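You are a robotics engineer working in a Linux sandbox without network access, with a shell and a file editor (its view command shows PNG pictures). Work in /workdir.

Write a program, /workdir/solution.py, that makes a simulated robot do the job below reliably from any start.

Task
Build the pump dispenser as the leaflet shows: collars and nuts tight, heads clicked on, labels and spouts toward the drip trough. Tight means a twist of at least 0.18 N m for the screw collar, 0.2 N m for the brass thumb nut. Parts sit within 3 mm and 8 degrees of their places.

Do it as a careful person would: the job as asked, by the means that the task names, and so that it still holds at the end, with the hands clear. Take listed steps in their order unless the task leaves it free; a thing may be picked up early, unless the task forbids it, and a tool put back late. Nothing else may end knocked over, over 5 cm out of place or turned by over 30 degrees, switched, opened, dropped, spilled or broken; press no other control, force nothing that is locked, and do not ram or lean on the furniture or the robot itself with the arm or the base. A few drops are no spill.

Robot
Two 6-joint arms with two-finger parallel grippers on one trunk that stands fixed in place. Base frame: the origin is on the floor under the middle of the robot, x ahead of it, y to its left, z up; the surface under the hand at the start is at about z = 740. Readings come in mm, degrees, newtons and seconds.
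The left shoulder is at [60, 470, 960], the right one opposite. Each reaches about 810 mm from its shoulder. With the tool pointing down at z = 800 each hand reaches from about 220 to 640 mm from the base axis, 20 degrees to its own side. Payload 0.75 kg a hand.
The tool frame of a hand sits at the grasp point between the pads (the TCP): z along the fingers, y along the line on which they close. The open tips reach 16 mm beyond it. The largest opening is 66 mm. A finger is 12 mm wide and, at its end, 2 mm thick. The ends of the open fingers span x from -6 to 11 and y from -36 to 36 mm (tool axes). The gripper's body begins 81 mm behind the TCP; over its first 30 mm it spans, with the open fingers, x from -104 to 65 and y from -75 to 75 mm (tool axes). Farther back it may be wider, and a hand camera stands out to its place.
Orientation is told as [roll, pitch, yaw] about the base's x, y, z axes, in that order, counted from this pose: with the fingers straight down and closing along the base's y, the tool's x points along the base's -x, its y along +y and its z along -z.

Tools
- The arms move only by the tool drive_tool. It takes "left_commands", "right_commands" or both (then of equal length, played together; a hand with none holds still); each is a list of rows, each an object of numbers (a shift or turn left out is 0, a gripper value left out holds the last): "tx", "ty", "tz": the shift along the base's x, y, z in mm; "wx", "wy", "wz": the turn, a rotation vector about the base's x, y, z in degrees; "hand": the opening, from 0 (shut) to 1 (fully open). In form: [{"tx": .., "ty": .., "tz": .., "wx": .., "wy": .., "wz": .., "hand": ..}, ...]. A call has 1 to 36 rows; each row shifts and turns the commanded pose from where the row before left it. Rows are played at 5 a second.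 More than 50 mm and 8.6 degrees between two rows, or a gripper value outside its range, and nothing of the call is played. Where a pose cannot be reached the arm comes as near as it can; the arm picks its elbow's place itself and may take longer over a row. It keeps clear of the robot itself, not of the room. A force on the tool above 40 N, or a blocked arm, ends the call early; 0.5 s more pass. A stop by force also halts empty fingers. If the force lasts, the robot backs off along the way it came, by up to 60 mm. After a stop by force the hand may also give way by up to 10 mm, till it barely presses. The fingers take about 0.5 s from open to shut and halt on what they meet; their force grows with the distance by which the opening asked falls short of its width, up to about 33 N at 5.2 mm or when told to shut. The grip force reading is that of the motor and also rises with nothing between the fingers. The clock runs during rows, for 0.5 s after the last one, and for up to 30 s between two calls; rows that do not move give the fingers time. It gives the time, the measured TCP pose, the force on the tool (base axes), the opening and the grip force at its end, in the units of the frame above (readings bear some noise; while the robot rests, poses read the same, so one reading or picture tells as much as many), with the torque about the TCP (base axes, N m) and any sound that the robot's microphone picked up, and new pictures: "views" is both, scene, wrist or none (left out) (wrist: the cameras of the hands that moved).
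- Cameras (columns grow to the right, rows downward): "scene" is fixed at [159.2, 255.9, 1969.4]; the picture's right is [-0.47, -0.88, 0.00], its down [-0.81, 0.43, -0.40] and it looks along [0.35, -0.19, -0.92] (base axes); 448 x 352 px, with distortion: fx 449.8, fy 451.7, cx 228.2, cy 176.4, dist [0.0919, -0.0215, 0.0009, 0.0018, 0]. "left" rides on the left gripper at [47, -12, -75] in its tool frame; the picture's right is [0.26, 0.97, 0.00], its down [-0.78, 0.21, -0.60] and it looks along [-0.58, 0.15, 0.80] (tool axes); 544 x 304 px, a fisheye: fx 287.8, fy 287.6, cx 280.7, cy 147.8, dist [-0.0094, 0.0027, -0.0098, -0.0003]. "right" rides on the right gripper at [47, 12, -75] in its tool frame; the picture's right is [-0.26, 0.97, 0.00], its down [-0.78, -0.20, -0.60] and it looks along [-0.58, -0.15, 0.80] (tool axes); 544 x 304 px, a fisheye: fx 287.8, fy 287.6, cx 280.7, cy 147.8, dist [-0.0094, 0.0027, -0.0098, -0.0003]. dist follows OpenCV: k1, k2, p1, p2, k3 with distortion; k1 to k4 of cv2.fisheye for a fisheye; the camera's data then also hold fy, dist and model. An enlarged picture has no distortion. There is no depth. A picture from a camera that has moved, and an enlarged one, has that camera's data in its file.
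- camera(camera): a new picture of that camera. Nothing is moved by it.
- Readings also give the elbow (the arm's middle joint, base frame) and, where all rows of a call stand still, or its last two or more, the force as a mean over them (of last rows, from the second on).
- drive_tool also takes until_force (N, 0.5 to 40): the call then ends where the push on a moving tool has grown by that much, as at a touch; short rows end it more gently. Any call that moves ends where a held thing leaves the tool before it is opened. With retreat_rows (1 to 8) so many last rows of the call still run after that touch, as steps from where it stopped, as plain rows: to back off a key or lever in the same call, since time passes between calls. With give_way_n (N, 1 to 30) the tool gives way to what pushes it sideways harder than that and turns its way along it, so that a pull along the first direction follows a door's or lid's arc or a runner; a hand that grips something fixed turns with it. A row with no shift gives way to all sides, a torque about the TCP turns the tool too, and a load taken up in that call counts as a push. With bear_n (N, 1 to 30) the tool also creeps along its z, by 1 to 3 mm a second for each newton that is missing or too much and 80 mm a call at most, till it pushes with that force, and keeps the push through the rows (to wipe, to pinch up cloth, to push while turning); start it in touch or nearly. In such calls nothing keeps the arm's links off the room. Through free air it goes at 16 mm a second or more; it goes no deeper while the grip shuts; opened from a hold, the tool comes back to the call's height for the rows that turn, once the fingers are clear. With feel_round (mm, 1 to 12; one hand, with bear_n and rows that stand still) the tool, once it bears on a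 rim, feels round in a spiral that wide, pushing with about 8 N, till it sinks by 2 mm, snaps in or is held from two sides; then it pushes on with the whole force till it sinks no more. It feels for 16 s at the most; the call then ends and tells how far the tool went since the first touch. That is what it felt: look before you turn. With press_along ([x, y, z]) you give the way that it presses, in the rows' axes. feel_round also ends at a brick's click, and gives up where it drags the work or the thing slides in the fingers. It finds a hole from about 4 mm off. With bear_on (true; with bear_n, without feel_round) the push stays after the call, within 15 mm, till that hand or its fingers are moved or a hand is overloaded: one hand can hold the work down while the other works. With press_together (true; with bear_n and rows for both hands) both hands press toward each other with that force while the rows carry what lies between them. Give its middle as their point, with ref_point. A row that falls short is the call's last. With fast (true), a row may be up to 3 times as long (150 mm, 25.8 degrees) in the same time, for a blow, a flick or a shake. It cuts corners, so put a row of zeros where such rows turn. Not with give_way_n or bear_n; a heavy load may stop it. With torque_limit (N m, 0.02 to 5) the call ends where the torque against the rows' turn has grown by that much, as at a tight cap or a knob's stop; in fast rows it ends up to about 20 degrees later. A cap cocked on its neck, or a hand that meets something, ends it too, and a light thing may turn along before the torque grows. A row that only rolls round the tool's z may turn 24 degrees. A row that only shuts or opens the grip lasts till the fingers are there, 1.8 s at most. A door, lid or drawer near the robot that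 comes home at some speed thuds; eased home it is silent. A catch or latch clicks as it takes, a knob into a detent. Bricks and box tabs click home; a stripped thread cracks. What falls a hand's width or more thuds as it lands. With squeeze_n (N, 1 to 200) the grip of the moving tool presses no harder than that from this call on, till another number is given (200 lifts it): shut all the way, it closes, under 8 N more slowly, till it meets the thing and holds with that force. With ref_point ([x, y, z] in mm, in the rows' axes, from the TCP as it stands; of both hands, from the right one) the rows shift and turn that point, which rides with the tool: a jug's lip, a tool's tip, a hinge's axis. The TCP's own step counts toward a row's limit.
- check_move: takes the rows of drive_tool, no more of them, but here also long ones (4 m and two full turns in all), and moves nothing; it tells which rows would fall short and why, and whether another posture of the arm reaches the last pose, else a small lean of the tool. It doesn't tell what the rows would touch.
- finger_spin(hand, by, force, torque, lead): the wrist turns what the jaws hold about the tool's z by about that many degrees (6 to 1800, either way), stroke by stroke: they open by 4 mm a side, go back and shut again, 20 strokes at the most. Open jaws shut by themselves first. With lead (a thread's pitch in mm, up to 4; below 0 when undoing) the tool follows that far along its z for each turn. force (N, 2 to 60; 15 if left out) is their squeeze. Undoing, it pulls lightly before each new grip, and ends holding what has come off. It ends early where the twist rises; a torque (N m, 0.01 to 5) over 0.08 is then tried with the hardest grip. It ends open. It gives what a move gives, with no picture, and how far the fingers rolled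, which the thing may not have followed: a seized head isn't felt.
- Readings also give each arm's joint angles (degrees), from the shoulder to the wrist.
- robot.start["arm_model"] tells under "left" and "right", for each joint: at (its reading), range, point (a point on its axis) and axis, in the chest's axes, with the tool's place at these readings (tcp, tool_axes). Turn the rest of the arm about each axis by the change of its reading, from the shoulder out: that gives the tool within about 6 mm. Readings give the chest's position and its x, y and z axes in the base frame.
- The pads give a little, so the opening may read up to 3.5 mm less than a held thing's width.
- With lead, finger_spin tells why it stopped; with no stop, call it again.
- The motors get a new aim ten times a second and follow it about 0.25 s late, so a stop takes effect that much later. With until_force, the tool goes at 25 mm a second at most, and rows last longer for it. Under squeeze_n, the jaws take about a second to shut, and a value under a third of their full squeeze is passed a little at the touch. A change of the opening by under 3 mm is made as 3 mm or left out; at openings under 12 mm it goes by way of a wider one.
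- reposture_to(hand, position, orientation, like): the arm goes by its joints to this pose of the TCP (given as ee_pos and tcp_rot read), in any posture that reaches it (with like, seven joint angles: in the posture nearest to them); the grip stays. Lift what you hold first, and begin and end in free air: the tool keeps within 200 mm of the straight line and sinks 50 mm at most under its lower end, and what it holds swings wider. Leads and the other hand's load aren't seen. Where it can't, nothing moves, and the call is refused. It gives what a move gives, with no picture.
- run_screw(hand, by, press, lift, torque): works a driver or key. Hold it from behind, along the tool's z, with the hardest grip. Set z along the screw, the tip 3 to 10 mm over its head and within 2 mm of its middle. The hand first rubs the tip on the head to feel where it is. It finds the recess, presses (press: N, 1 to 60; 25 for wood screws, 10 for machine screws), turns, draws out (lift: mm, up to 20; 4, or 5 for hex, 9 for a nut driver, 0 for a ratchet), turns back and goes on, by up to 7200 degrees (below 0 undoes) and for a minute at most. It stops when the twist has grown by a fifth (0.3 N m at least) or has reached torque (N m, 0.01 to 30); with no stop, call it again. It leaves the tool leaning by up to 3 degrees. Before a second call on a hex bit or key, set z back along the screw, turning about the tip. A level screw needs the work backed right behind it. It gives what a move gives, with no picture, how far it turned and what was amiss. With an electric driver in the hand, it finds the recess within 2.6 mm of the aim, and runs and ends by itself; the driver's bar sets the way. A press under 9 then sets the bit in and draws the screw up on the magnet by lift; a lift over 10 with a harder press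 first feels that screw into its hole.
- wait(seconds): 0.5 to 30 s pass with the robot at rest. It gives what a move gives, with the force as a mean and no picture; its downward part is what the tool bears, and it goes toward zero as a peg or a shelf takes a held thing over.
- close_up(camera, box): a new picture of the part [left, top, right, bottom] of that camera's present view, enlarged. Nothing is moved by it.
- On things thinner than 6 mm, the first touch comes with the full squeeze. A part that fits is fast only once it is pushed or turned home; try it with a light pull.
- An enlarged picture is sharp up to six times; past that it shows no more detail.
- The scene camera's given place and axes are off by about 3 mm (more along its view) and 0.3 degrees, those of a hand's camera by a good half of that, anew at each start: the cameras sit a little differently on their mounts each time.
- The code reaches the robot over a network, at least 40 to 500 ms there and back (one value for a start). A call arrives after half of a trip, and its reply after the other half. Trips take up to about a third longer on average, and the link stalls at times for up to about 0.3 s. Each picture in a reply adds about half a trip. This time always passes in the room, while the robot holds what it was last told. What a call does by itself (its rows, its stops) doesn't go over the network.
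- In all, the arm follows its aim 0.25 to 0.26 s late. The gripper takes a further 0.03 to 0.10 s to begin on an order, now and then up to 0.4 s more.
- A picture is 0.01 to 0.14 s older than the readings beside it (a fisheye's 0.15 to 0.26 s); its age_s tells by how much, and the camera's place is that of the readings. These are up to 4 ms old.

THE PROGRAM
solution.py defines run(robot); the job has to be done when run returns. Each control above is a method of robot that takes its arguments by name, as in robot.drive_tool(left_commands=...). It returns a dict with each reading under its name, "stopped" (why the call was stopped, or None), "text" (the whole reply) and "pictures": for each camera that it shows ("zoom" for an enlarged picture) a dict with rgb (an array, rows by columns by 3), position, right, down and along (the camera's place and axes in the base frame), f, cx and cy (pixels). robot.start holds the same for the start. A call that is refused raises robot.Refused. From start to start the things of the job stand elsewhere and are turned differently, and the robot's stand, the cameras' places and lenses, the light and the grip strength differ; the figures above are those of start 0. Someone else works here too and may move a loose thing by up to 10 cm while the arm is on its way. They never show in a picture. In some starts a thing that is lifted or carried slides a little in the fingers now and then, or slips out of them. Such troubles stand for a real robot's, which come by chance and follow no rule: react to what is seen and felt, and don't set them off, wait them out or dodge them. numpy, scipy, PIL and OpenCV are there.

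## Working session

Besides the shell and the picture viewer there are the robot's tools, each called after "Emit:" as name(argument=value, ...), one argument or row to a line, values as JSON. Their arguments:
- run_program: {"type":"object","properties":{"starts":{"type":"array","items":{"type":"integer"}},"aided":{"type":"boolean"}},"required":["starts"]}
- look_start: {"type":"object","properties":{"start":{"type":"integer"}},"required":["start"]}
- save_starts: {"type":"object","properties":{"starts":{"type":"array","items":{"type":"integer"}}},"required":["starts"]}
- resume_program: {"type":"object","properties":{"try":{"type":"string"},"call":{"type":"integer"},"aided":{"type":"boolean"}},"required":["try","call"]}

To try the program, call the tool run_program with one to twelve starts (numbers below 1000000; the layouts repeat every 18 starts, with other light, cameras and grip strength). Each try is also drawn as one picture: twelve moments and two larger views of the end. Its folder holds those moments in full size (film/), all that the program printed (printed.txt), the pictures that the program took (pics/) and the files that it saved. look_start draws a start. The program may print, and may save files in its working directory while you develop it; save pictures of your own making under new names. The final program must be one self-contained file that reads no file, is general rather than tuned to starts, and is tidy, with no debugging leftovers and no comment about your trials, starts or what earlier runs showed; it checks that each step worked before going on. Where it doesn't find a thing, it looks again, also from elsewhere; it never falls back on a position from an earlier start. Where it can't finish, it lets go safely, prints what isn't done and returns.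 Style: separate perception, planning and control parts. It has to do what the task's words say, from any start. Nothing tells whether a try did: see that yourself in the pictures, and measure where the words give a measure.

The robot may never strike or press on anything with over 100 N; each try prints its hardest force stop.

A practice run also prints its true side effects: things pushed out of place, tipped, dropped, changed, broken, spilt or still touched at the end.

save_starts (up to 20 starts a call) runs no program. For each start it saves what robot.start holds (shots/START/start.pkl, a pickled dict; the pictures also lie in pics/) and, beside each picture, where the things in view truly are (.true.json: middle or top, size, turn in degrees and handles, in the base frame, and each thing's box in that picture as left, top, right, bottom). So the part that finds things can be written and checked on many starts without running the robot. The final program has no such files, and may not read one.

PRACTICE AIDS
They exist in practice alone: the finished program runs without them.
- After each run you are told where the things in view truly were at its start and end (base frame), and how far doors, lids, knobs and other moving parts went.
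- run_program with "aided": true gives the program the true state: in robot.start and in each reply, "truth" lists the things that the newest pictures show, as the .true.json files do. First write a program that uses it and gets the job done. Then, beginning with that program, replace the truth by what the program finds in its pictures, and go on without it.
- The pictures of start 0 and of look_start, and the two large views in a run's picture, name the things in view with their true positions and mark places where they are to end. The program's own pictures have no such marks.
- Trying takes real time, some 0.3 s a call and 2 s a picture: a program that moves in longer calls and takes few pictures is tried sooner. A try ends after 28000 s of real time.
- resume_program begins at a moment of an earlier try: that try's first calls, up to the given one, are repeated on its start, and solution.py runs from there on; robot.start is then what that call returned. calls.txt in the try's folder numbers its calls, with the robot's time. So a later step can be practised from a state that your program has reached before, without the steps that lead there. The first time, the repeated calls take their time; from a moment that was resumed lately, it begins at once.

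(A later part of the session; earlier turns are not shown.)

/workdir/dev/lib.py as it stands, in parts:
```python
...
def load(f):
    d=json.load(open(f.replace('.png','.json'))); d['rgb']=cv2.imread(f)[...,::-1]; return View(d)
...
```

```bash
cd /workdir && cat src/g_arm.py src/h_job.py
```

```text
# ======================================================================================
# Control: moving an arm
# ======================================================================================

TOUCH = np.zeros(3)


class Setback(Exception):
    """A step has not worked, but may be tried again."""


class Give:
    """Learns how far soft joints stay from their aims: by a bias, by sag under load, and by friction."""

    STIFFNESS = np.array([0.75, 4.6, 4.0, 0.18, 0.9, 0.18])     # N m for each degree

    def __init__(self):
        self.terms = np.c_[np.zeros(6), (0, 2.45, 1.8, 1, 1, 0), (0.35, 0.85, 0.45, 0.15, 0.22, 0.4)]
        self.covariance = np.tile(np.diag([0.1, 0.7, 0.2]) ** 2, (6, 1, 1))

    @staticmethod
    def causes(load, ways):
        return np.c_[np.ones(6), load, -ways]

    def expected(self, load, ways):
        return np.sum(self.terms * self.causes(load, ways), axis=1)

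    def for_push(self, slopes, force):
        """How much farther the joints have to aim for the tool to push with a force."""
        return np.degrees(force @ slopes[:3]) / 1000 / self.STIFFNESS

    def unsettle(self, error):
        self.covariance[:, 0, 0] += np.square(error)

    def learn(self, load, ways, found):
        """Takes in what was found after a free move, for the joints that were driven."""
        surprise = found - self.expected(load, ways)
        for joint in np.flatnonzero(ways):
            cause = self.causes(load, ways)[joint]
            shared = self.covariance[joint] @ cause
            gain = shared / (cause @ shared + (0.06, 0.12, 0.2, 0.05, 0.12, 0.08)[joint] ** 2)
            self.terms[joint] += gain * surprise[joint]
            self.covariance[joint] -= np.outer(gain, shared)


class Arm:
    REST = np.array([0.0, -10.0, 105.0, 0.0, 85.0, 0.0])
    IDLE = np.array([0.03, 0.04, 0.06, 0.08, 0.08, 0.15])   # joint moves that are not worth making
    ROW_KEYS = ("tx", "ty", "tz", "wx", "wy", "wz")

    def __init__(self, robot, world, side):
        self.robot, self.world, self.side, self.hand = robot, world, side, world.hands[side]
        self.give = Give()
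        self.command, self.in_step = self.hand.reading, False

    def call(self, control, **arguments):
        try:
            reply = getattr(self.robot, control)(**arguments)
        except self.robot.Refused as refusal:
            raise Setback(f"the robot refused a move: {refusal}") from refusal
        self.world.read(reply)
        return reply

    def aim_for(self, joints, ways=np.zeros(6), push=None):
        extra = 0 if push is None else self.give.for_push(jacobian(self.side, joints), push)
        return tool_pose(self.side, joints + extra - self.give.expected(gravity_load(self.side, joints), ways))

    def get_in_step(self):
        """Sets the commanded pose outright, which rows cannot do. The hand has to be in free air."""
        self.command, self.in_step = self.aim_for(self.hand.joints), True
        angles = Rotation.from_matrix(self.command[:3, :3] @ TOOL_DOWN).as_euler("xyz", degrees=True)
        self.call("reposture_to", hand=self.side, position=self.command[:3, 3].tolist(),
                  orientation=angles.tolist(), like=np.insert(self.hand.joints, 2, 0).tolist())

    def play(self, aims, opening=None, **options):
        """Drives the commanded pose through some aims, one row each where the limits allow it."""
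        rows, grip = [], {} if opening is None else {"hand": min(opening / FULL_OPENING, 1.0)}
        for aim in aims:
            twist = twist_between(self.command, aim)
            count = 1 + int(max(np.linalg.norm(twist[:3]) / 49, np.linalg.norm(twist[3:]) / 25))
            if np.linalg.norm(twist[3:]) / count > 8.4:
                options["fast"] = True
            rows += [dict(zip(self.ROW_KEYS, np.round(twist / count, 4).tolist()), **grip)] * count
            self.command = aim
        for first in range(0, len(rows), 36):
            reply = self.call("drive_tool", **{self.side + "_commands": rows[first:first + 36]}, **options)
            if reply["stopped"] or "out of reach" in reply["text"]:
                self.command, self.in_step = self.hand.reading, False
                self.check_load()
                raise Setback(f"the {self.side} arm stopped: {reply['stopped'] or 'out of reach'}")
        self.check_load()

    def check_load(self):
        thing = self.hand.held
        if thing and self.hand.opening < thing.kind.width / 4:
            self.world.hand_over(thing, None)
            self.hand.held, thing.lost = None, True
            raise Setback(f"the {thing.kind.name} slipped out of the fingers")

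    def follow(self, postures, pace=45.0, opening=None, push=None, **options):
        """Takes the joint readings through some postures at up to pace mm a row, easing out.

        A move that touches something gives the force to push with, even if that is zero.
        """
        postures = np.vstack([self.hand.joints, postures])
        shifts = np.diff([tool_pose(self.side, joints)[:3, 3] for joints in postures], axis=0)
        turns = np.abs(np.diff(postures, axis=0)) * (5, 5, 4, 4, 4, 2)
        steps = np.maximum(np.linalg.norm(shifts, axis=1), turns.max(1))
        marks = np.r_[0, np.cumsum(steps + 1e-6)]
        stops, stride = [marks[-1]], 1.5
        while stops[0] > 1.5 * stride or stops[0] > pace / 2:
            stops.insert(0, stops[0] - min(stride, stops[0] / 1.5))
            stride = min(3 * stride, pace)
        aims, reached, ways = [], self.hand.joints, np.zeros(6)
        for stop in stops:
            joints = np.array([np.interp(stop, marks, column) for column in postures.T])
            change = joints - reached
            moving = (np.abs(change) > self.IDLE) | (change * ways > 0)
            ways = np.where(moving, np.sign(change), ways)
            if not aims:
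                aims.append(self.aim_for(reached, 0.75 * ways))
            reached = np.where(moving, joints, reached)
            aims.append(self.aim_for(reached, ways, push))
        self.play(aims + aims[-1:], opening, **options)
        self.give.unsettle(0.02 + min(marks[-1] / 4000, 0.1))
        if push is None and self.in_step:
            self.give.learn(self.hand.load, ways, self.hand.joints - joints_for(self.side, self.command))

    def line(self, start, end):
        """The joint readings along a straight way, as far as it lies within reach."""
        count = 2 + int(np.linalg.norm(twist_between(start, end)) / 10)
        poses = [blend(start, end, share) for share in np.linspace(0, 1, count)]
        return [self.hand.readings_for(pose if strain(self.hand, pose) < np.inf else within_reach(self.side, pose))
                for pose in poses]

    def go(self, goal, pace=25.0, opening=None, push=None):
        self.follow(self.line(self.hand.pose, goal)[1:], pace, opening, push)

    def travel(self, goal, opening=None):
        """Goes up, over whatever stands in between, and down to a goal."""
        height = travel_height(self.world, self.hand, goal)
        rise, sink = (self.line(pose, shifted(pose, max(height - pose[2, 3], 0) * UP)) for pose in (self.hand.pose, goal))
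        if not self.in_step:
            self.follow(rise)
            self.get_in_step()
            rise = rise[-1:]
        over = np.linspace(rise[-1], sink[-1], 12)
        if opening is None or abs(opening - self.hand.opening) < 3:
            self.follow([*rise, *over, *sink[::-1]])
        else:
            self.follow([*rise, *over])
            self.follow(sink[::-1], opening=opening)
        if self.hand.held:
            self.world.loosen(self.hand.held, (1, 0.1, 1, 0.3, 2, 0.5), self.hand.pose @ pose_of(PAD))

    def rest(self, swing=0.0):
        joints = self.REST + swing * np.eye(6)[0]
        if np.abs(joints - self.hand.true_joints).max() > 8:
            self.travel(tool_pose(self.side, joints), None if self.hand.held else FULL_OPENING)

    def set_opening(self, opening, squeeze=200):
        self.play([self.command], opening, squeeze_n=squeeze)

    def sight(self):
        return Sight(self.world, View(self.robot.camera(camera=self.side)["pictures"][self.side]), self.hand.camera)

    def look(self, *wanted):
        return self.sight().track(*wanted)

    def align(self, goal, wanted, tolerance, tries=4):
        """Looks and corrects until the hand is at goal(), a pose that follows what is seen."""
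        for attempt in range(tries):
            sight = self.look(*wanted)
            miss = twist_between(self.hand.pose, goal(), apply(self.hand.pose, PAD))
            if attempt == tries - 1 or np.linalg.norm(miss * (1, 1, 0.2, 1, 1, 0.7)) < tolerance:
                return sight
            self.go(goal())


# ======================================================================================
# Control: finding and handling the parts
# ======================================================================================

class Robot:
    """The two arms and their cameras."""

    def __init__(self, robot):
        self.robot, self.world = robot, World(robot.start)
        self.arms = {side: Arm(robot, self.world, side) for side in SIDES}

    def use(self, side):
        """Gives one arm, once the other is out of its way."""
        for other in self.arms.values():
            if other.side != side and other.hand.joints[0] > -10:
                other.rest()
        return self.arms[side]

    def clear_view(self, area):
        """Swings each arm aside until it hides as little as it can of an area from the scene camera."""
        sight = Sight(self.world, self.world.overview, self.world.scene)
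        pixels = sight.project(table_grid(20, area))
        for side, arm in self.arms.items():
            hidden = {swing: sight.view.pick(sight.cover(arm_hulls(side, Arm.REST + (swing, 0, 0, 0, 0, 0), 66)), pixels).sum()
                      for swing in (0, -40, -75)}
            arm.rest(min(hidden, key=hidden.get))

    def survey(self, area):
        """An enlarged view of an area from the scene camera."""
        self.clear_view(area)
        overview, tiles = self.world.overview, []
        counts = np.ceil((area[1] - area[0]) / 305).astype(int)
        for cell in np.ndindex(*counts):
            middle = area[0] + (np.add(cell, 0.5) / counts) * (area[1] - area[0])
            point = apply(inverse(overview.pose), (*middle, TABLE_Z + 30))
            half = 205 * overview.focal / point[2] * overview.size / overview.size[1]
            corner = np.clip(overview.project(point) - half, 0, np.maximum(overview.size - 2 * half, 0))
            box = np.r_[corner, np.minimum(corner + 2 * half, overview.size)].astype(int).tolist()
            tiles.append(View(self.robot.close_up(camera="scene", box=box)["pictures"]["zoom"]))
        return Sight(self.world, stitched(tiles), self.world.scene)

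    def peer_at(self, point, *wanted, side=None, distance=320):
        """Looks at a point with a hand camera; None if no arm gets there."""
        side = side or min(SIDES, key=lambda side: reach_to(side, point))
        azimuth = heading(point - shoulder(side))
        for extra in (0, 60, 120):
            tool = viewpoint(self.world.hands[side], point, azimuth, distance + extra)
            if tool is not None:
                self.use(side).travel(tool, FULL_OPENING)
                return self.arms[side].look(*wanted)
        return None

    def sights_of(self, area):
        """Yields views of an area: the scene camera's, then the hands', beginning with what was hidden."""
        sight = self.survey(area)
        yield sight
        grid = table_grid(20, area)
        hidden = grid[~sight.view.shows(sight.project(grid))]
        for spot in sorted(table_grid(200, area + [(90,), (-10,)]), key=lambda spot: -len(nearby(hidden, spot, 130))):
            sight = self.peer_at(spot)
            if sight:
                yield sight

    def locate(self, things, area=TABLE_AREA):
        """Looks for the lost ones among some things until all are found."""
        for sight in self.sights_of(area):
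            if all([sight.find(thing, area) for thing in things if thing.lost]):
                return True
        return False

    def pick(self, carry):
        arm, thing, kind = self.use(carry.hand.side), carry.thing, carry.thing.kind

        def tool(back):
            return above_table(thing.pose @ carry.grip, kind.approach_width) @ pose_of(-back * UP)

        clear = kind.shape.skin[:, 2].max() - kind.grip_z + TIP_Z - PAD[2]
        arm.travel(tool(clear + 25), kind.approach_width)
        planned = thing.position
        if not arm.look(thing).confirms(thing):
            thing.lost = True
            raise Setback(f"the {kind.name} is not where it was")
        if np.linalg.norm(thing.position - planned) > 20:
            raise Setback(f"the {kind.name} has moved")
        arm.go(tool(clear + 4))
        arm.align(lambda: tool(clear + 4), [thing], 3)
        arm.go(tool(0), 15)
        arm.align(lambda: tool(0), [thing], 1.2, 2)
        arm.set_opening(0)
        if abs(arm.hand.opening - kind.width + 1.5) > 4:
            arm.set_opening(kind.approach_width)
            arm.go(tool(clear + 25))
            self.world.loosen(thing, 5 * ON_TABLE)
            raise Setback(f"the fingers missed the {kind.name}")
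        self.world.hand_over(thing, arm.hand)
        arm.hand.held = thing
        pads = arm.hand.pose @ pose_of(PAD)
        self.world.loosen(thing, (0.7, 2, 0.5, 1.5, 1.5, 2), pads)
        miss = np.r_[(pads[:3, 3] - thing.grip_point), 0, 0, 0]
        across = np.r_[pads[:3, 1], 0, 0, 0] / 0.3
        self.world.measure(thing, arm.hand, thing.grip_point, np.outer(across, across), across * (across @ miss))
        arm.give.unsettle(0.1)
        arm.go(shifted(arm.hand.pose, kind.lift * UP))
        return arm

    def release(self, arm, parent):
        """Opens the fingers a little and backs off the thing."""
        thing, arm.hand.held = arm.hand.held, None
        self.world.hand_over(thing, parent)
        arm.set_opening(thing.kind.release_width)
        top = thing.skin[:, 2].max()
        arm.go(shifted(arm.hand.pose, (top + 15 - lowest(arm.hand.pose, arm.hand.opening)) * UP))
        self.world.loosen(thing, (1.5, 1.5, 1.5, 2, 2, 2))

    def set_down(self, arm, spot):
        thing = arm.hand.held

        def tool(height):
            return shifted(above_table(spot @ inverse(thing.local), thing.kind.release_width), height * UP)

        arm.travel(tool(15))
        arm.look(thing)
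        arm.go(tool(-1), 8, push=TOUCH)
        self.release(arm, None)
        self.world.loosen(thing, (0, 0, 5, 5, 5, 0))
        self.world.constrain(thing, None, upright(*thing.position[:2], yaw=yaw_of(thing.pose)), 100 * ON_TABLE + 0.15)
        thing.lost = not arm.look(thing).confirms(thing)

    def shift(self, thing, keep_clear=np.zeros((0, 3))):
        plan = plan_shift(self.world, thing, keep_clear)
        if not plan:
            raise Setback(f"there is no way to move the {thing.kind.name}")
        carry, spot = plan
        self.set_down(self.pick(carry), spot @ upright(0, 0, 0, carry.spin))

    def drag(self, stand, drag):
        arm = self.use(drag.hand.side)
        arm.travel(stand.pose @ drag.hook @ pose_of(-55 * UP), 0)
        arm.align(lambda: stand.pose @ drag.hook @ pose_of(-55 * UP), [stand], 4, 3)
        arm.go(stand.pose @ drag.hook, 15)
        start = arm.hand.pose
        slack = 20 * unit(drag.shift)
        arm.go(shifted(start, drag.shift + slack), 12, push=6 * unit(drag.shift) - 6 * UP)
        moved = (arm.hand.position - start[:3, 3]) * (1, 1, 0) - slack
        arm.go(shifted(start, moved), push=TOUCH)
        arm.go(arm.hand.pose @ pose_of(-55 * UP))
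        self.world.put(stand, None, shifted(stand.pose, moved), (8, 8, 0.15, 0.15, 0.15, 8))
        stand.lost = not arm.look(stand).confirms(stand)


# ======================================================================================
# The job
# ======================================================================================

class Job(Robot):
    PARTS = (STAND, SHAMPOO, BODY_WASH, RACK, BAR, CONDITIONER, TROUGH) + 3 * (HEAD,) + 3 * (COLLAR,) + 2 * (NUT,)

    def __init__(self, robot):
        super().__init__(robot)
        self.parts = [Thing(self.world, kind) for kind in self.PARTS]
        self.stand = self.parts[0]
        self.places = leaflet_places(self.stand)

    def take_stock(self):
        """Finds all things, and calibrates each hand against them."""
        world = self.world
        for arm in self.arms.values():
            arm.get_in_step()
        self.clear_view(TABLE_AREA)
        overview = Sight(world, View(self.robot.camera(camera="scene")["pictures"]["scene"]), world.scene)
        overview.find(Thing(world, LEAFLET), TABLE_AREA + [(300, 0), (150, 0)])
        if not self.locate(self.parts):
            raise Setback("not found: " + ", ".join(thing.kind.name for thing in self.parts if thing.lost))
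        (rack,), (bar,) = world.all(RACK), world.all(BAR)
        world.put(Thing(world, CRADLE), None, shifted(bar.pose, -CRADLE_TOP * UP), 3 * ON_TABLE)
        for y in SLEEVE_YS:
            self.parts.append(Thing(world, TUBE))
            world.put(self.parts[-1], rack, pose_of((0, y, SLEEVE_TOP)), (1.5, 1.5, 0.3, 0.5, 0.5, 0.1))
        for side, thing in (("right", bar), ("left", self.stand)):
            self.peer_at(thing.position + (-60, 0, 0), thing, side=side).calibrate()

    def bring_stand(self):
        """Clears the way and drags the stand until the builder reaches all of it."""
        for _ in range(20):
            self.recover()
            if beyond_reach(self.stand.pose) < 0:
                return
            shift = stand_shift(self.world, self.stand)
            drag = None if shift is None else plan_drag(self.world, self.stand, shift)
            if not drag:
                break
            rooms = drag_room(self.stand, drag, shift)
            blocking = in_the_way(self.world, *rooms)
            if blocking:
                self.shift(blocking[0], np.vstack(rooms))
            else:
                self.drag(self.stand, drag)
        raise Setback("the stand cannot be brought into reach")

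    def fetch(self, place):
        """Has the builder pick up a part for a place, after the ones out of its reach were passed over."""
        def plan(thing):
            return plan_carry(self.world, self.world.hands[BUILDER], thing, place.pose, place.entry + 12, True)

        loose = [thing for thing in self.world.all(place.kind) if not thing.fitted]
        for thing in loose:
            if plan(thing).cost == np.inf and plan_shift(self.world, thing):
                self.shift(thing)
                self.recover()
        carry = min(map(plan, loose), key=lambda carry: carry.cost)
        if carry.cost == np.inf:
            raise Setback(f"no {place.kind.name} can be taken to its place")
        return self.pick(carry), carry

    def fit(self, place):
        arm, carry = self.fetch(place)
        self.insert(place, arm, carry)

    def insert(self, place, arm, carry):
        thing = carry.thing

        def tool(height):
            return place.pose @ upright(0, 0, height, carry.spin) @ inverse(thing.local)

        wanted = [thing, self.stand, place.host]
        arm.travel(tool(place.entry + 12))
        arm.look(*wanted)
        arm.go(tool(place.entry + 4))
        arm.align(lambda: tool(place.entry + 4), wanted, 0.8)
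        arm.go(tool(-1.5), 8, push=TOUCH)
        arm.look(*wanted)
        self.finish(place, arm, carry)

    def finish(self, place, arm, carry):
        thing = carry.thing
        self.release(arm, place.host)
        arm.look(thing, self.stand)
        place.thing, thing.fitted = thing, True

    def recover(self):
        """Finds what has been lost."""
        for thing in self.parts:
            if thing.lost:
                area = np.clip(thing.position[:2] + [(-150,), (150,)], *TABLE_AREA)
                if not (self.locate([thing], area) or self.locate([thing])):
                    raise Setback(f"the {thing.kind.name} cannot be found")

    def steps(self):
        return [self.take_stock, self.bring_stand] + [functools.partial(self.fit, place) for place in self.places]
```

```bash
cd /workdir && cat dev/foot.py dev/x1.py dev/mk.py dev/lg dev/ov dev/ed.py dev/fake.py; ls runs | tail; ls runs/013* | head -30
```

```text
# ---------------------------------------------------------------- development harness
import pickle, time, os, traceback
np.set_printoptions(suppress=True, linewidth=200, precision=1)
_L = dict(n=0, t=0, job=None, step=0, truth=None)
os.makedirs('ov', exist_ok=True); os.makedirs('ck', exist_ok=True)
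def log(*a):
    with open('log.txt', 'a') as f: print(f"{_L['n']:4d} {_L['t']:5.0f}", *a, file=f)
def short(t): return t.kind.name.split()[0 if t.kind in FLASKS else -1][:5]
class _Proxy:
    def __init__(s, r): s._r = r; s.start = r.start; s.Refused = r.Refused
    def __getattr__(s, name):
        def f(**k):
            try: r = getattr(s._r, name)(**k)
            except s.Refused as e: log('REFUSED', name, e); raise
            _L['n'] += 1; _L['t'] = r.get('time', _L['t']); _L['last'] = r if 'time' in r else _L.get('last')
            if r.get('truth'): _L['truth'] = r['truth']
            with open('replies.pkl', 'ab') as o: pickle.dump((_L['n'], name, k, {a: b for a, b in r.items() if a != 'pictures'}), o)
            extra = [l for l in r['text'].split('\n') if l and not l.startswith(('left_', 'right_', 'time', 'chest', 'left joints', 'right joints', 'stops so', 'truth'))]
            if extra and name not in ('camera', 'close_up'): log('  >', name, {a: b for a, b in k.items() if 'comm' not in a and name != 'reposture_to'} or '', ' | '.join(extra)[:330])
            return r
        return f
_G = {k: v for k, v in globals().items() if isinstance(v, Kind) or isinstance(v, type) and v.__module__ == Kind.__module__}
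class _P(pickle.Pickler):
    def persistent_id(s, o):
        if isinstance(o, _Proxy): return 'robot'
        if isinstance(o, (Kind, type)): return next((k for k, v in _G.items() if v is o), None)
def checkpoint(name, *args):
    with open(f"ck/{_L['n']}.pkl", 'wb') as f: _P(f).dump((_L['job'], _L['step'], name, args))
def hook(cls, name, before=None, after=None):
    old = getattr(cls, name, None)
    if old is None: return
    def new(s, *a, **k):
        x = before(s, *a, **k) if before else None
        r = old(s, *a, **k)
        if after: after(s, r, x, *a, **k)
        return r
    setattr(cls, name, new)
def _overlay(sight, s=2):
    v = sight.view; im = cv2.resize(v.rgb[..., ::-1], None, fx=s, fy=s, interpolation=cv2.INTER_CUBIC)
    for t, q in sight.quality.items():
        if t.lost: continue
        seen = outline(v, sight.camera.pose, [t.body], sight.screens(t))
        for p in seen.pixels: cv2.circle(im, tuple(np.round(((p + .5) * s - .5) * 16).astype(int)), 12, (0, 255, 0) if q > .5 else (0, 0, 255), -1, cv2.LINE_AA, 4)
    cv2.imwrite(f"ov/{_L['n']:03d}.jpg", im)
def _pre(s, *w):
    ov, s.world.overview = s.world.overview, None; lab, s.view.lab = s.view.lab, None
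    with open(f"ck/s{_L['n']}.pkl", 'wb') as f: _P(f).dump((s, w))
    s.world.overview, s.view.lab = ov, lab
    return time.process_time(), {t: inverse(s.camera.pose) @ t.pose for t in w}
def _post(s, r, x, *w):
    o = ''
    for t in dict.fromkeys(w):
        d = twist_between(s.camera.pose @ x[1][t], t.pose)
        o += f" {short(t)} {s.quality.get(t, -1):.2f} d{np.linalg.norm(d[:3]):.1f}/{np.linalg.norm(d[3:]):.1f}"
    log(f'  look {time.process_time() - x[0]:.1f}s', o, '|', ' '.join(f'{short(t)[:3]}{q * 100:.0f}' for t, q in s.quality.items() if t not in w)); _overlay(s)
hook(Sight, 'track', _pre, _post)
hook(Sight, 'find', None, lambda s, r, x, t, *a: (log('  find', short(t), f'{s.quality[t]:.2f}', t.position.round(), round(yaw_of(t.pose)), round(tilt_of(t.pose))) if _L['step'] or not r else 0, _overlay(s, 1)))
hook(Sight, 'calibrate', lambda s: s.camera.local, lambda s, r, x: log('  mount', twist_between(x, s.camera.local)))
def _went(s, r, x, postures, pace=45, opening=None, push=None, **k):
    free = push is None
    e = twist_between(tool_pose(s.side, postures[-1]), tool_pose(s.side, s.hand.joints)); d = np.linalg.norm(s.hand.position - x)
    log(f"  move {s.side[0]} {d:.0f}{'' if free else ' touch'} err", e, '' if free else _L['last'][s.side + '_ft_force'])
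hook(Arm, 'follow', lambda s, *a, **k: s.hand.position, _went)
hook(Arm, 'set_opening', None, lambda s, r, x, o, *a, **k: log('  opening', o, *a, s.hand.opening, _L['last'][s.side + '_gripper_force']))
hook(Robot, 'pick', lambda s, c: log('PICK', c.hand.side, short(c.thing), c.thing.position.round(), f'cost {c.cost:.1f} tilt {180 - tilt_of(c.grip):.0f}'))
hook(Robot, 'set_down', lambda s, a, p: log('SETDOWN', p[:2, 3]))
hook(Robot, 'drag', lambda s, st, d: log('DRAG', d.hand.side, st.position, round(yaw_of(st.pose)), d.shift, f'tilt {180 - tilt_of(d.hook):.0f} y {d.hook[1, 3]:.0f}'), lambda s, r, x, st, d: log('  stand', st.position, round(yaw_of(st.pose)), round(beyond_reach(st.pose))))
hook(Setback, '__init__', lambda s, *a: log('SETBACK', *a))
def _off(place, thing): return twist_between(np.eye(4), inverse(place.pose) @ thing.pose)
for _n in ('insert', 'finish'):
    hook(Job, _n, lambda s, *a, n=_n: (log(n.upper(), short(a[0]), 'ck', _off(a[0], a[2].thing)[:3] if n == 'finish' else ''), checkpoint(n, *a)))
def _truth(place):
    T = {}
    for t in _L['truth'] or []: T.setdefault(t['name'], []).append(t)
    st = T.get('dispenser stand')
    if st:
        P = inverse(upright(*st[0]['centre'][:2], yaw=st[0]['yaw'] + 90))
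        for n in T:
            if place.kind.name in n: log('  truth', [(apply(P, t['centre'])[:2].round(1).tolist(), t['foot_top_z'], round(wrap(t['yaw'] - st[0]['yaw']))) for t in T[n] if np.linalg.norm(apply(P, t['centre'])[:2]) < 125])
def run(robot):
    robot = _Proxy(robot); name = None
    if CFG.get('resume'):
        class U(pickle.Unpickler):
            def persistent_load(s, k): return robot if k == 'robot' else _G[k]
        job, first, name, args = U(open(CFG['resume'], 'rb')).load(); _L['n'] = CFG['call']; _L['last'] = robot.start
        for p, q in zip(job.places, leaflet_places(job.stand)): p.offset, p.entry = q.offset, q.entry
        log('resumed; drift', [np.abs(np.delete(robot.start[h + '_joint angles'], 2) - job.world.hands[h].joints).max().round(2) for h in SIDES]); job.world.read(robot.start)
    else: job, first = Job(robot), 0
    _L['job'] = job
    hook(Job, 'attempt', lambda s, *a: None)
    try:
        for i, step in enumerate(job.steps()):
            if i < first or i in CFG.get('skip', ()): continue
            _L['step'] = i; log('STEP', i, 'ck'); checkpoint(None)
            if i > CFG.get('until', 99): break
            if name and i == first:
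                try: getattr(job, name)(*args); step = None
                except Setback:
                    if CFG.get('strict'): raise
            if step: job.attempt(step) if hasattr(job, 'attempt') and not CFG.get('strict') else step()
            if 2 <= i < 2 + len(job.places): p = job.places[i - 2]; log('DONE', short(p), _off(p, p.thing)); _truth(p)
    except Exception as e:
        log(traceback.format_exc()[-700:] if not isinstance(e, Setback) else 'GAVE UP'); print('FAILED', repr(e))
    if hasattr(job, 'wind_up') and 'until' not in CFG: job.wind_up()
    log('END', *[f'{h.side} {h.calibration}' for h in job.world.hands.values()])
_fin=Job.finish
def tq(arm):
    r=_L['last']; a=joints_for('left',arm.command)
    log('  twist defl %.2f'%wrap(arm.hand.joints[5]-a[5]),'tq %.2f'%(np.array(r['left_torque'])@arm.hand.reading[:3,2]),'J7',arm.hand.joints[5].round(1),'w',arm.hand.opening,r['left_gripper_force'],'lag',arm.give.terms[5].round(2).tolist())
def finish(self,place,arm,carry):
    if place.kind in (COLLAR,NUT):
        thing=carry.thing; hand=arm.hand; hand.held=None; self.world.hand_over(thing,place.host)
        def at(j7,dz=0):
            p=place.pose[:3,3].copy(); p[2]=thing.position[2]+thing.kind.grip_z+2+PAD[2]+dz
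            q=hand.readings_for(pose_of(p,tool_rotation(heading(p-shoulder('left'))))); q[5]=j7; return q
        for i in range(4):
            arm.follow([hand.joints],push=TOUCH); arm.set_opening(thing.kind.release_width)
            arm.follow([at(hand.joints[5]),at(165)]); tq(arm)
            self.world.loosen(thing,(.3,.3,3,.3,.3,0)); self.world.loosen(place.host,(.5,.5,0,.5,.5,1))
            arm.look(thing,place.host,self.stand); log('off',_off(place,thing)); _truth(place)
            arm.follow([at(165)])
            arm.set_opening(0,8)
            arm.follow([at(-165,-2.5)],push=-1*UP); tq(arm)
        arm.follow([hand.joints],push=TOUCH); arm.set_opening(thing.kind.release_width)
        arm.follow([at(hand.joints[5]),at(-65)]); arm.look(thing,place.host,self.stand); _truth(place); arm.set_opening(0)
        for i in range(6):
            arm.follow([hand.joints-(0,0,0,0,0,3)],push=TOUCH); tq(arm)
        arm.sight(); _truth(place)
        raise Setback('stop')
    _fin(self,place,arm,carry)
Job.finish=finish
# mk.py final | mk.py [resume=folder:call] [until=n] [skip=a,b] [strict=1] [extra=file]
import sys,glob
src=''.join(open(f).read() for f in sorted(glob.glob('/workdir/src/*.py')))
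if sys.argv[1:]==['final']: open('/workdir/solution.py','w').write(src.rstrip()+'\n'); sys.exit()
c=dict(a.split('=') for a in sys.argv[1:]); extra=open(c.pop('extra')).read() if 'extra' in c else ''
if 'resume' in c: f,n=c['resume'].split(':'); c['resume']=glob.glob(f'/workdir/runs/{f}*')[0]+f'/ck/{n}.pkl'; c['call']=int(n); open(c['resume'])
if 'until' in c: c['until']=int(c['until'])
if 'skip' in c: c['skip']=[int(x) for x in c['skip'].split(',')]
s=src+f'CFG={c!r}\n'+open('/workdir/dev/foot.py').read()+extra; compile(s,'s','exec'); open('/workdir/solution.py','w').write(s)
#!/bin/bash
# brief log of a run folder (prefix); second arg: first call number for the full log
d=$(ls -d /workdir/runs/$1* | tail -1)
if [ -z "$2" ]; then grep -v ' look\|move [lr] [0-9]* err\|opening\|STEP' $d/log.txt | cut -c1-260; else awk -v a=$2 -v b=${3:-9999} '$1>=a && $1<=b' $d/log.txt | cut -c1-${4:-130}; fi
#!/usr/bin/env python
# ov run cols W n.. : montage of overlays (nearest at or before call n); fN = film moment; pN = N-th last raw picture
import sys,glob,os,subprocess
d=sorted(glob.glob(f'/workdir/runs/{sys.argv[1]}*'))[-1]; o=sorted(glob.glob(d+'/ov/*.jpg'),key=lambda f:int(os.path.basename(f)[:-4])); fs=[]
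for a in sys.argv[4:]:
    if a[0]=='f': fs.append(sorted(glob.glob(d+'/film/*'))[int(a[1:])])
    elif a[0]=='p': fs.append(sorted(glob.glob(d+'/pics/*.png'))[-int(a[1:])])
    else: fs.append([f for f in o if int(os.path.basename(f)[:-4])<=int(a)][-1])
W=int(sys.argv[3]); os.path.exists('/workdir/view/a.png') and os.remove('/workdir/view/a.png'); subprocess.run(['python','/workdir/dev/m2.py','/workdir/view/a.png',sys.argv[2],str(W),str(W*304//544),*fs])
def sub(f,a,b):
    f='/workdir/src/'+f if '/' not in f else f
    import glob; f=glob.glob(f+'*')[0]
    s=open(f).read(); assert s.count(a)==1,(f,s.count(a),a); open(f,'w').write(s.replace(a,b))
def between(f,a,b,new):
    import glob; f=glob.glob('/workdir/src/'+f+'*')[0]
    s=open(f).read(); assert s.count(a)==1,(f,s.count(a),a); i=s.index(a); j=s.index(b,i+1) if b else len(s); open(f,'w').write(s[:i]+new+s[j:])
# kinematic stand-in for the robot: tests planning and paths with perfect knowledge
exec(open('/workdir/dev/lib.py').read())
import traceback
class Fake:
    class Refused(Exception): pass
    def __init__(s,n):
        s.start=pickle.load(open(f'/workdir/shots/{n%18}/start.pkl','rb')); s.t=0; s.calls=0
        s.q={h:np.delete(s.start[h+'_joint angles'],2) for h in SIDES}; s.cmd={h:tool_pose(h,s.q[h]) for h in SIDES}; s.w={h:66. for h in SIDES}; s.g=Give(); s.notes=[]
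    def reply(s):
        r=dict(stopped=None,text='',time=s.t); s.calls+=1
        for h in SIDES:
            P=tool_pose(h,s.q[h]); r[h+'_ee_pos']=P[:3,3]; r[h+'_tcp_rot']=Rotation.from_matrix(P[:3,:3]@TOOL_DOWN).as_euler('xyz',degrees=True); r[h+'_width']=s.w[h]; r[h+'_joint angles']=np.insert(s.q[h],2,0)
        return r
    def step(s,h):
        a=joints_for(h,s.cmd[h])
        if a[2]<13 or a[1]>70 or abs(a[5])>175 or a[4]<8 or a[4]>126: s.notes.append(f'LIMIT {a.round()}')
        a=a+s.g.expected(gravity_load(h,s.q[h]),np.zeros(6)); s.q[h]=np.clip(s.q[h],a-s.g.terms[:,2],a+s.g.terms[:,2])
    def drive_tool(s,**k):
        for h in SIDES:
            rows=k.get(h+'_commands')
            if not rows: continue
            s.t+=len(rows)*.2+.7; w=s.job.world; hand=w.hands[h]; worst=(99,)
            skins=[(t,t.skin) for t in w.all() if t is not hand.held]
            for r in rows:
                tw=np.array([r.get(x,0) for x in Arm.ROW_KEYS]); assert np.linalg.norm(tw[:3])<50 and np.linalg.norm(tw[3:])<8.6
                s.cmd[h]=twist_about(s.cmd[h][:3,3],tw)@s.cmd[h]; s.step(h); P=tool_pose(h,s.q[h])
                if 'hand' in r:
                    near=[t for t in w.all() if t.kind.width and np.linalg.norm(t.grip_point-apply(P,PAD))<8]
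                    s.w[h]=max(r['hand']*66,near[0].kind.width-1 if near else 0)
                for t,sk in skins:
                    if np.linalg.norm(t.position-P[:3,3])<450 and np.linalg.norm(t.grip_point-apply(P,PAD))>25 and not(t.kind is STAND and s.w[h]<1):
                        worst=min(worst,(round(clearance(P,s.w[h],sk),1),t.kind.name))
            if worst[0]<4: s.notes.append(f'{worst[1]} {worst[0]}')
        return s.reply()
    def reposture_to(s,hand,position,orientation,like):
        s.cmd[hand]=pose_of(position,Rotation.from_euler('xyz',orientation,degrees=True).as_matrix()@TOOL_DOWN); s.step(hand); s.t+=1.2; return s.reply()
    def camera(s,camera): return s.start
class Stub:
    def confirms(s,t): return True
    def calibrate(s): pass
    def track(s,*a,**k): return s
Arm.sight=lambda s:Stub()
def trace(cls,name,f):
    old=getattr(cls,name)
    def new(s,*a,**k):
        print(' ',f(s,*a),end='')
        try: return old(s,*a,**k)
        finally:
            if s.robot.notes: print(' !',list(dict.fromkeys(s.robot.notes))[:3],end=''); s.robot.notes.clear()
    setattr(cls,name,new)
trace(Robot,'pick',lambda s,c:f'{c.hand.side[0].upper()}:{c.thing.kind.name.split()[0 if c.thing.kind in FLASKS else -1][:4]}({c.cost:.1f} t{180-tilt_of(c.grip):.0f})')
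trace(Robot,'set_down',lambda s,a,p:f'>{p[0,3]:.0f},{p[1,3]:.0f}')
trace(Robot,'drag',lambda s,st,d:f'DRAG {d.hand.side} c{d.cost:.1f} y{d.hook[1,3]:.0f} t{180-tilt_of(d.hook):.0f} {d.shift[:2].round()}')
trace(Job,'insert',lambda s,*a:'')
def main(n):
    found=pickle.load(open(f'/workdir/keep/s{18+n%18}/found.pkl','rb'))
    if n%18==13: found+=[('screw collar',upright(333,-133)),('screw collar',upright(340,-281)),('thumb nut',upright(400,-380))]
    def find(sight,t,area=None):
        i=[a for a,_ in found].index(t.kind.name); r.job.world.put(t,None,found.pop(i)[1],np.ones(6)*.1); return True
    Sight.find=find; Robot.locate=lambda s,things,area=None:all([find(None,t) for t in things])
    r=Fake(n); r.job=j=Job(r); t0=time.time(); print('==',n,end='')
    for h in j.world.hands.values(): j.world.covariance[h.joint_block,h.joint_block]*=1e-6
    try:
        for st in j.steps(): st()
    except Setback as e: print(' SETBACK',e)
    print(f'\n   sim {r.t:.0f}s calls {r.calls} cpu {time.time()-t0:.0f}s')
if __name__=='__main__':
    for n in map(int,sys.argv[1:]): main(n)
009_start31
009_start32
009_start33
009_start34
009_start35
010_start9
011_start2
011_start4
012_start2
013_start2
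calls.txt
ck
film
film.png
log.txt
ov
pics
printed.txt
replies.pkl
solution.py
```

```bash
cd /workdir && dev/lg 013 270 400 170 | head -90; ls runs/013_start2/pics | head; ls runs/012_start2/pics | wc -l; nproc
```

```text
 279     0 resumed; drift [np.float64(0.07), np.float64(0.02)]
 279     0 STEP 9 ck
 280   441   move l 0 touch err [-0.3 -0.3 -0.   0.   0.   0.1] [2.0, 0.3, 1.6]
 281   442   opening 39 39.2 0.0
 282   446   move l 2 err [-0.1 -0.7  0.5 -0.   0.  -0.1] 
 282   446   twist defl -0.13 tq 0.05 J7 164.9 w 39.2 0.0 lag [0.13, -0.0, 0.24]
 283   446   look 0.8s  colla 0.69 d1.6/0.4 shamp 0.81 d1.7/0.9 stand 0.75 d1.7/0.5 | tro87 con57 tub70 tub73
 283   446 off [ 0.6 -0.6  7.5 -0.1 -0.2  0.3]
 283   446   truth [([21.7, 65.2], [852.0, 869.0], 24)]
 284   448   move l 2 err [-0.3 -0.5  0.7 -0.1  0.1 -0.1] 
 285   449   opening 0 8 31.2 9.2
 286   454   move l 4 touch err [ 0.2 -1.9  1.  -0.2 -0.2  0.3] [-2.7, -0.4, 3.8]
 286   454   twist defl 0.79 tq -0.13 J7 -164.6 w 31.2 8.4 lag [0.13, -0.0, 0.24]
 287   455   move l 0 touch err [-0.1  0.1 -0.1  0.   0.   0. ] [2.5, -1.3, 0.7]
 288   456   opening 39 39.2 0.1
 289   460   move l 4 err [-2.1  1.3  0.3  0.2  0.1  0. ] 
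 289   460   twist defl 0.03 tq 0.05 J7 165.1 w 39.2 0.0 lag [0.25, -0.0, 0.24]
 290   460   look 0.7s  colla 0.66 d2.3/1.0 shamp 0.77 d1.4/1.4 stand 0.75 d1.5/0.5 | tro91 con60 tub62 tub72
 290   460 off [ 0.6 -0.7  5.5 -0.3 -0.4 -0.3]
 290   460   truth [([20.8, 66.4], [850.0, 866.0], 54)]
 291   462   move l 3 err [-0.2 -0.5 -0.5  0.   0.   0.1] 
 292   464   opening 0 8 30.8 8.9
 293   468   move l 2 touch err [ 0.4 -0.5  0.  -0.2 -0.1  0.4] [1.9, -1.4, 0.8]
 293   468   twist defl 0.71 tq -0.09 J7 -164.8 w 30.8 8.3 lag [0.25, -0.0, 0.24]
 294   470   move l 0 touch err [-0.1  0.1 -0.   0.   0.   0.1] [-0.5, 0.2, -0.5]
 295   471   opening 39 38.8 0.0
 296   475   move l 4 err [-0.2 -1.3  0.6 -0.1 -0.1 -0.3] 
 296   475   twist defl -0.19 tq 0.09 J7 164.8 w 38.8 0.0 lag [0.08, -0.0, 0.24]
 297   475   look 0.7s  colla 0.70 d2.9/0.6 shamp 0.80 d1.2/0.5 stand 0.71 d1.0/0.3 | tro90 con59 tub64 tub73
 297   475 off [ 0.8 -0.6  3.  -0.  -0.3 -0.6]
 297   475   truth [([20.7, 65.4], [847.0, 863.0], 85)]
 298   477   move l 5 err [ 0.6  0.6 -0.6 -0.1 -0.1  0.4] 
 299   479   opening 0 8 32.0 4.8
 300   483   move l 5 touch err [ 1.1 -1.5 -2.2 -0.  -0.   0.4] [0.7, -0.7, 1.6]
 300   483   twist defl 0.95 tq -0.16 J7 -164.5 w 31.6 7.2 lag [0.18, -0.0, 0.24]
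 301   484   move l 0 touch err [ 0.3 -0.1 -0.1 -0.  -0.1 -0.1] [0.8, 0.6, -0.3]
 302   485   opening 39 38.6 0.1
 303   490   move l 6 err [-2.2  0.9 -0.7  0.2  0.4 -0.2] 
 303   490   twist defl -0.21 tq 0.10 J7 164.8 w 38.6 0.0 lag [0.05, -0.0, 0.24]
 304   490   look 0.7s  colla 0.71 d2.4/0.8 shamp 0.76 d1.0/0.9 stand 0.75 d1.1/0.3 | tro90 con60 tub65 tub73
 304   490 off [ 0.8 -0.6  1.1  0.   0.  -1.1]
 304   490   truth [([20.8, 66.4], [845.0, 861.0], -160)]
 305   492   move l 5 err [ 1.4 -0.9 -0.6  0.  -0.2 -0.1] 
 306   493   opening 0 8 31.2 4.8
 307   496   > drive_tool {'fast': True} stopped in row 8 (left hand): the held thing left the tool; the commanded pose is now the measured one
 307   496 SETBACK the left arm stopped: stopped in row 8 (left hand): the held thing left the tool; the commanded pose is now the measured one
 307   496 GAVE UP
 307   496 END left [ 0.9 -0.4  0.3 -2.2 -2.1 -0.8  0.   0.6 -0.9  2.3  1.7  0. ] right [-1.2  0.1 -0.3  2.9  0.5 -1.3  0.  -0.1 -0.9  0.  -0.   0. ]
320_left.json
320_left.png
325_left.json
325_left.png
332_left.json
332_left.png
340_left.json
340_left.png
347_left.json
347_left.png
134
2
```

View /workdir/runs/013_start2/film.png

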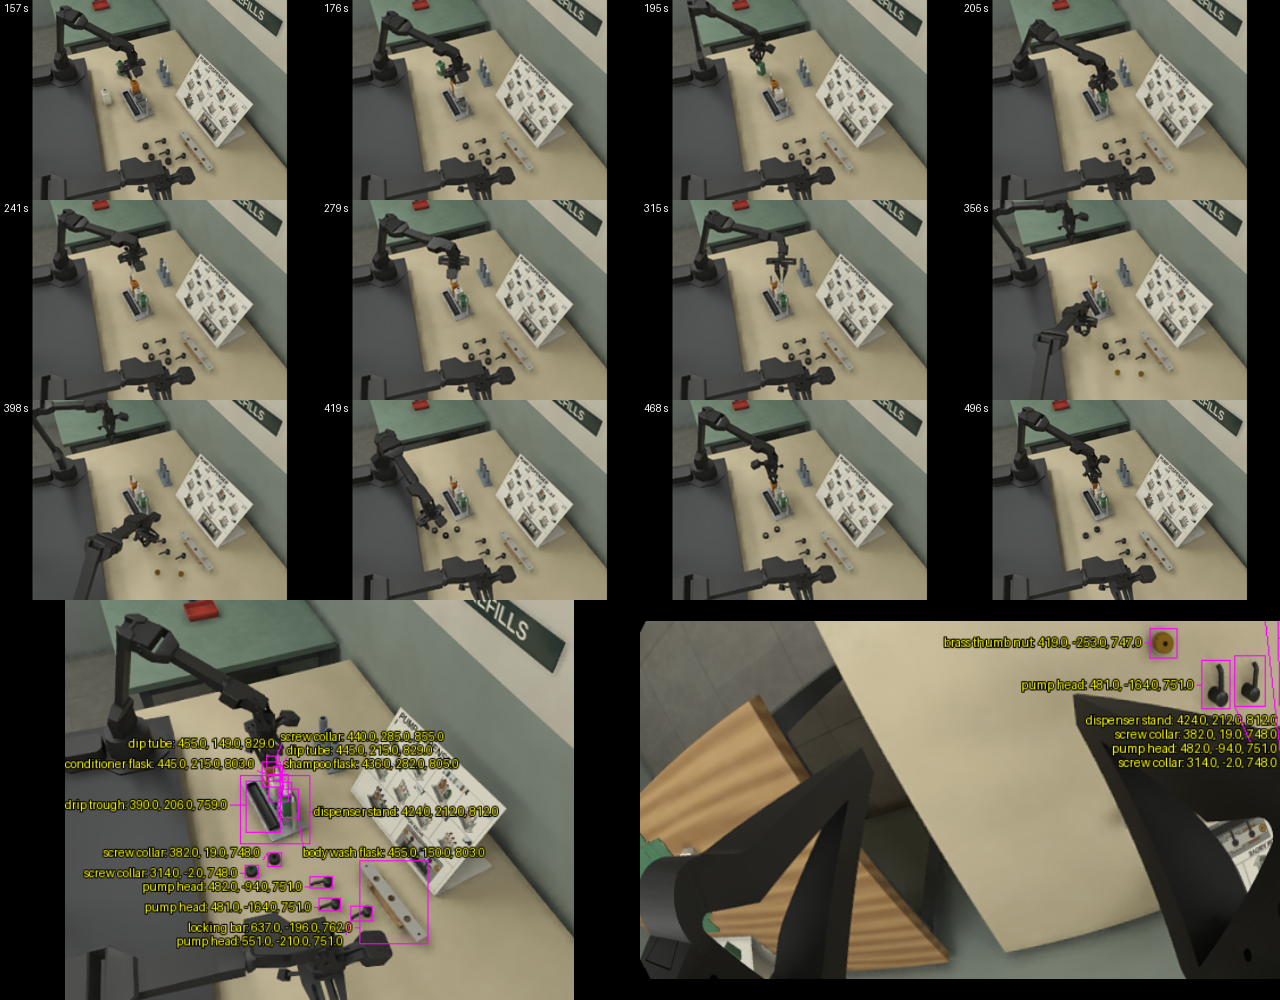

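```bash
cd /workdir && python - <<'E'
import pickle
R=[]
with open('runs/013_start2/replies.pkl','rb') as f:
    while True:
        try: R.append(pickle.load(f))
        except EOFError: break
for n,name,k,r in R:
    if n==304:
        for t in r['truth']: print(t)
    if n==300: print(r['text'][:900]); print(list(r))
E
tail -5 runs/013_start2/calls.txt | cut -c1-200; cat runs/013_start2/printed.txt | tail -5 | cut -c1-300
```

```text
time: 483.1
left_ee_pos: [431.9, 283.5, 866.9]
left_tcp_rot: [1.2, -2.7, 170.9]
left_ft_force: [0.7, -0.7, 1.6]
left_torque: [-0.08, 0.12, 0.16]
left_width: 31.6
left_gripper_force: 7.2
left_joint angles: [25.7, 21.4, 0.0, 98.9, 2.2, 62.0, -164.5]
left_elbow: [208.0, 398.9, 1217.8]
right_ee_pos: [366.3, -474.5, 1036.4]
right_tcp_rot: [-2.7, 0.5, 0.2]
right_ft_force: [-0.6, 0.5, 3.8]
right_torque: [-0.05, 0.03, 0.06]
right_width: 65.6
right_gripper_force: 0.0
right_joint angles: [0.9, -9.4, 0.0, 105.1, -2.7, 84.9, 0.9]
right_elbow: [69.0, -469.9, 1266.0]
left joints allow a turn about the tool's z of: [10.0, -340.0]
chest position: [0.2, -0.0, 960.1]
chest axes: [[1.0, 0.0, 0.0], [0.0, 1.0, 0.0001], [0.0, -0.0001, 1.0]]
['stopped', 'text', 'time', 'left_ee_pos', 'left_tcp_rot', 'left_ft_force', 'left_torque', 'left_width', 'left_gripper_force', 'left_joint angles', 'left_elbow', 'right_ee_pos', 'right_tcp_rot', 'right_ft_force', 'right_torque', 'right_width', 'right_gripper_force', 'right_joint angles', 'right_elbow', "left joints allow a turn about the tool's z of", 'chest position', 'chest axes', 'truth']
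{'name': 'dispenser stand', 'centre': [422.0, 211.0, 812.0], 'size': [256.0, 114.0, 144.0], 'yaw': -80.0, 'tilt': 0, 'foot_top_z': [740.0, 884.0]}
{'name': 'drip trough', 'centre': [389.0, 205.0, 759.0], 'size': [190.0, 33.0, 18.0], 'yaw': -80.0, 'tilt': 0, 'foot_top_z': [750.0, 768.0]}
{'name': 'shampoo flask', 'centre': [431.0, 280.0, 803.0], 'size': [44.0, 44.0, 106.0], 'yaw': -82.0, 'tilt': 0, 'foot_top_z': [750.0, 856.0]}
{'name': 'dip tube', 'centre': [431.0, 279.0, 829.0], 'size': [24.0, 24.0, 134.0], 'yaw': 53.0, 'tilt': 0, 'foot_top_z': [762.0, 896.0]}
{'name': 'conditioner flask', 'centre': [444.0, 214.0, 803.0], 'size': [44.0, 44.0, 106.0], 'yaw': -169.0, 'tilt': 0, 'foot_top_z': [750.0, 856.0]}
{'name': 'dip tube', 'centre': [444.0, 214.0, 829.0], 'size': [24.0, 24.0, 134.0], 'yaw': 25.0, 'tilt': 0, 'foot_top_z': [762.0, 896.0]}
{'name': 'body wash flask', 'centre': [455.0, 150.0, 803.0], 'size': [44.0, 44.0, 106.0], 'yaw': -81.0, 'tilt': 0, 'foot_top_z': [750.0, 856.0]}
{'name': 'dip tube', 'centre': [455.0, 149.0, 829.0], 'size': [24.0, 24.0, 134.0], 'yaw': 130.0, 'tilt': 0, 'foot_top_z': [762.0, 896.0]}
{'name': 'locking bar', 'centre': [637.0, -196.0, 762.0], 'size': [250.0, 32.0, 8.0], 'yaw': -76.0, 'tilt': 0, 'foot_top_z': [758.0, 766.0]}
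{'name': 'screw collar', 'centre': [382.0, 19.0, 748.0], 'size': [32.0, 32.0, 17.0], 'yaw': -101.0, 'tilt': 0, 'foot_top_z': [740.0, 757.0]}
{'name': 'pump head', 'centre': [482.0, -94.0, 751.0], 'size': [23.0, 60.0, 23.0], 'yaw': -93.0, 'tilt': 0, 'foot_top_z': [740.0, 763.0]}
{'name': 'screw collar', 'centre': [431.0, 280.0, 853.0], 'size': [32.0, 32.0, 17.0], 'yaw': 120.0, 'tilt': 0, 'foot_top_z': [845.0, 861.0]}
{'name': 'pump head', 'centre': [481.0, -164.0, 751.0], 'size': [23.0, 60.0, 23.0], 'yaw': -87.0, 'tilt': 0, 'foot_top_z': [740.0, 763.0]}
{'name': 'screw collar', 'centre': [314.0, -2.0, 748.0], 'size': [32.0, 32.0, 17.0], 'yaw': -86.0, 'tilt': 0, 'foot_top_z': [740.0, 757.0]}
{'name': 'pump head', 'centre': [551.0, -210.0, 751.0], 'size': [23.0, 60.0, 23.0], 'yaw': -80.0, 'tilt': 0, 'foot_top_z': [740.0, 763.0]}
{'name': 'brass thumb nut', 'centre': [419.0, -253.0, 747.0], 'size': [26.0, 26.0, 15.0], 'yaw': -47.0, 'tilt': 0, 'foot_top_z': [740.0, 755.0]}
303 489.9 s drive_tool
304 489.9 s camera
305 492.1 s drive_tool
306 493.4 s drive_tool
307 495.8 s drive_tool
FAILED Setback('the left arm stopped: stopped in row 8 (left hand): the held thing left the tool; the commanded pose is now the measured one')
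```

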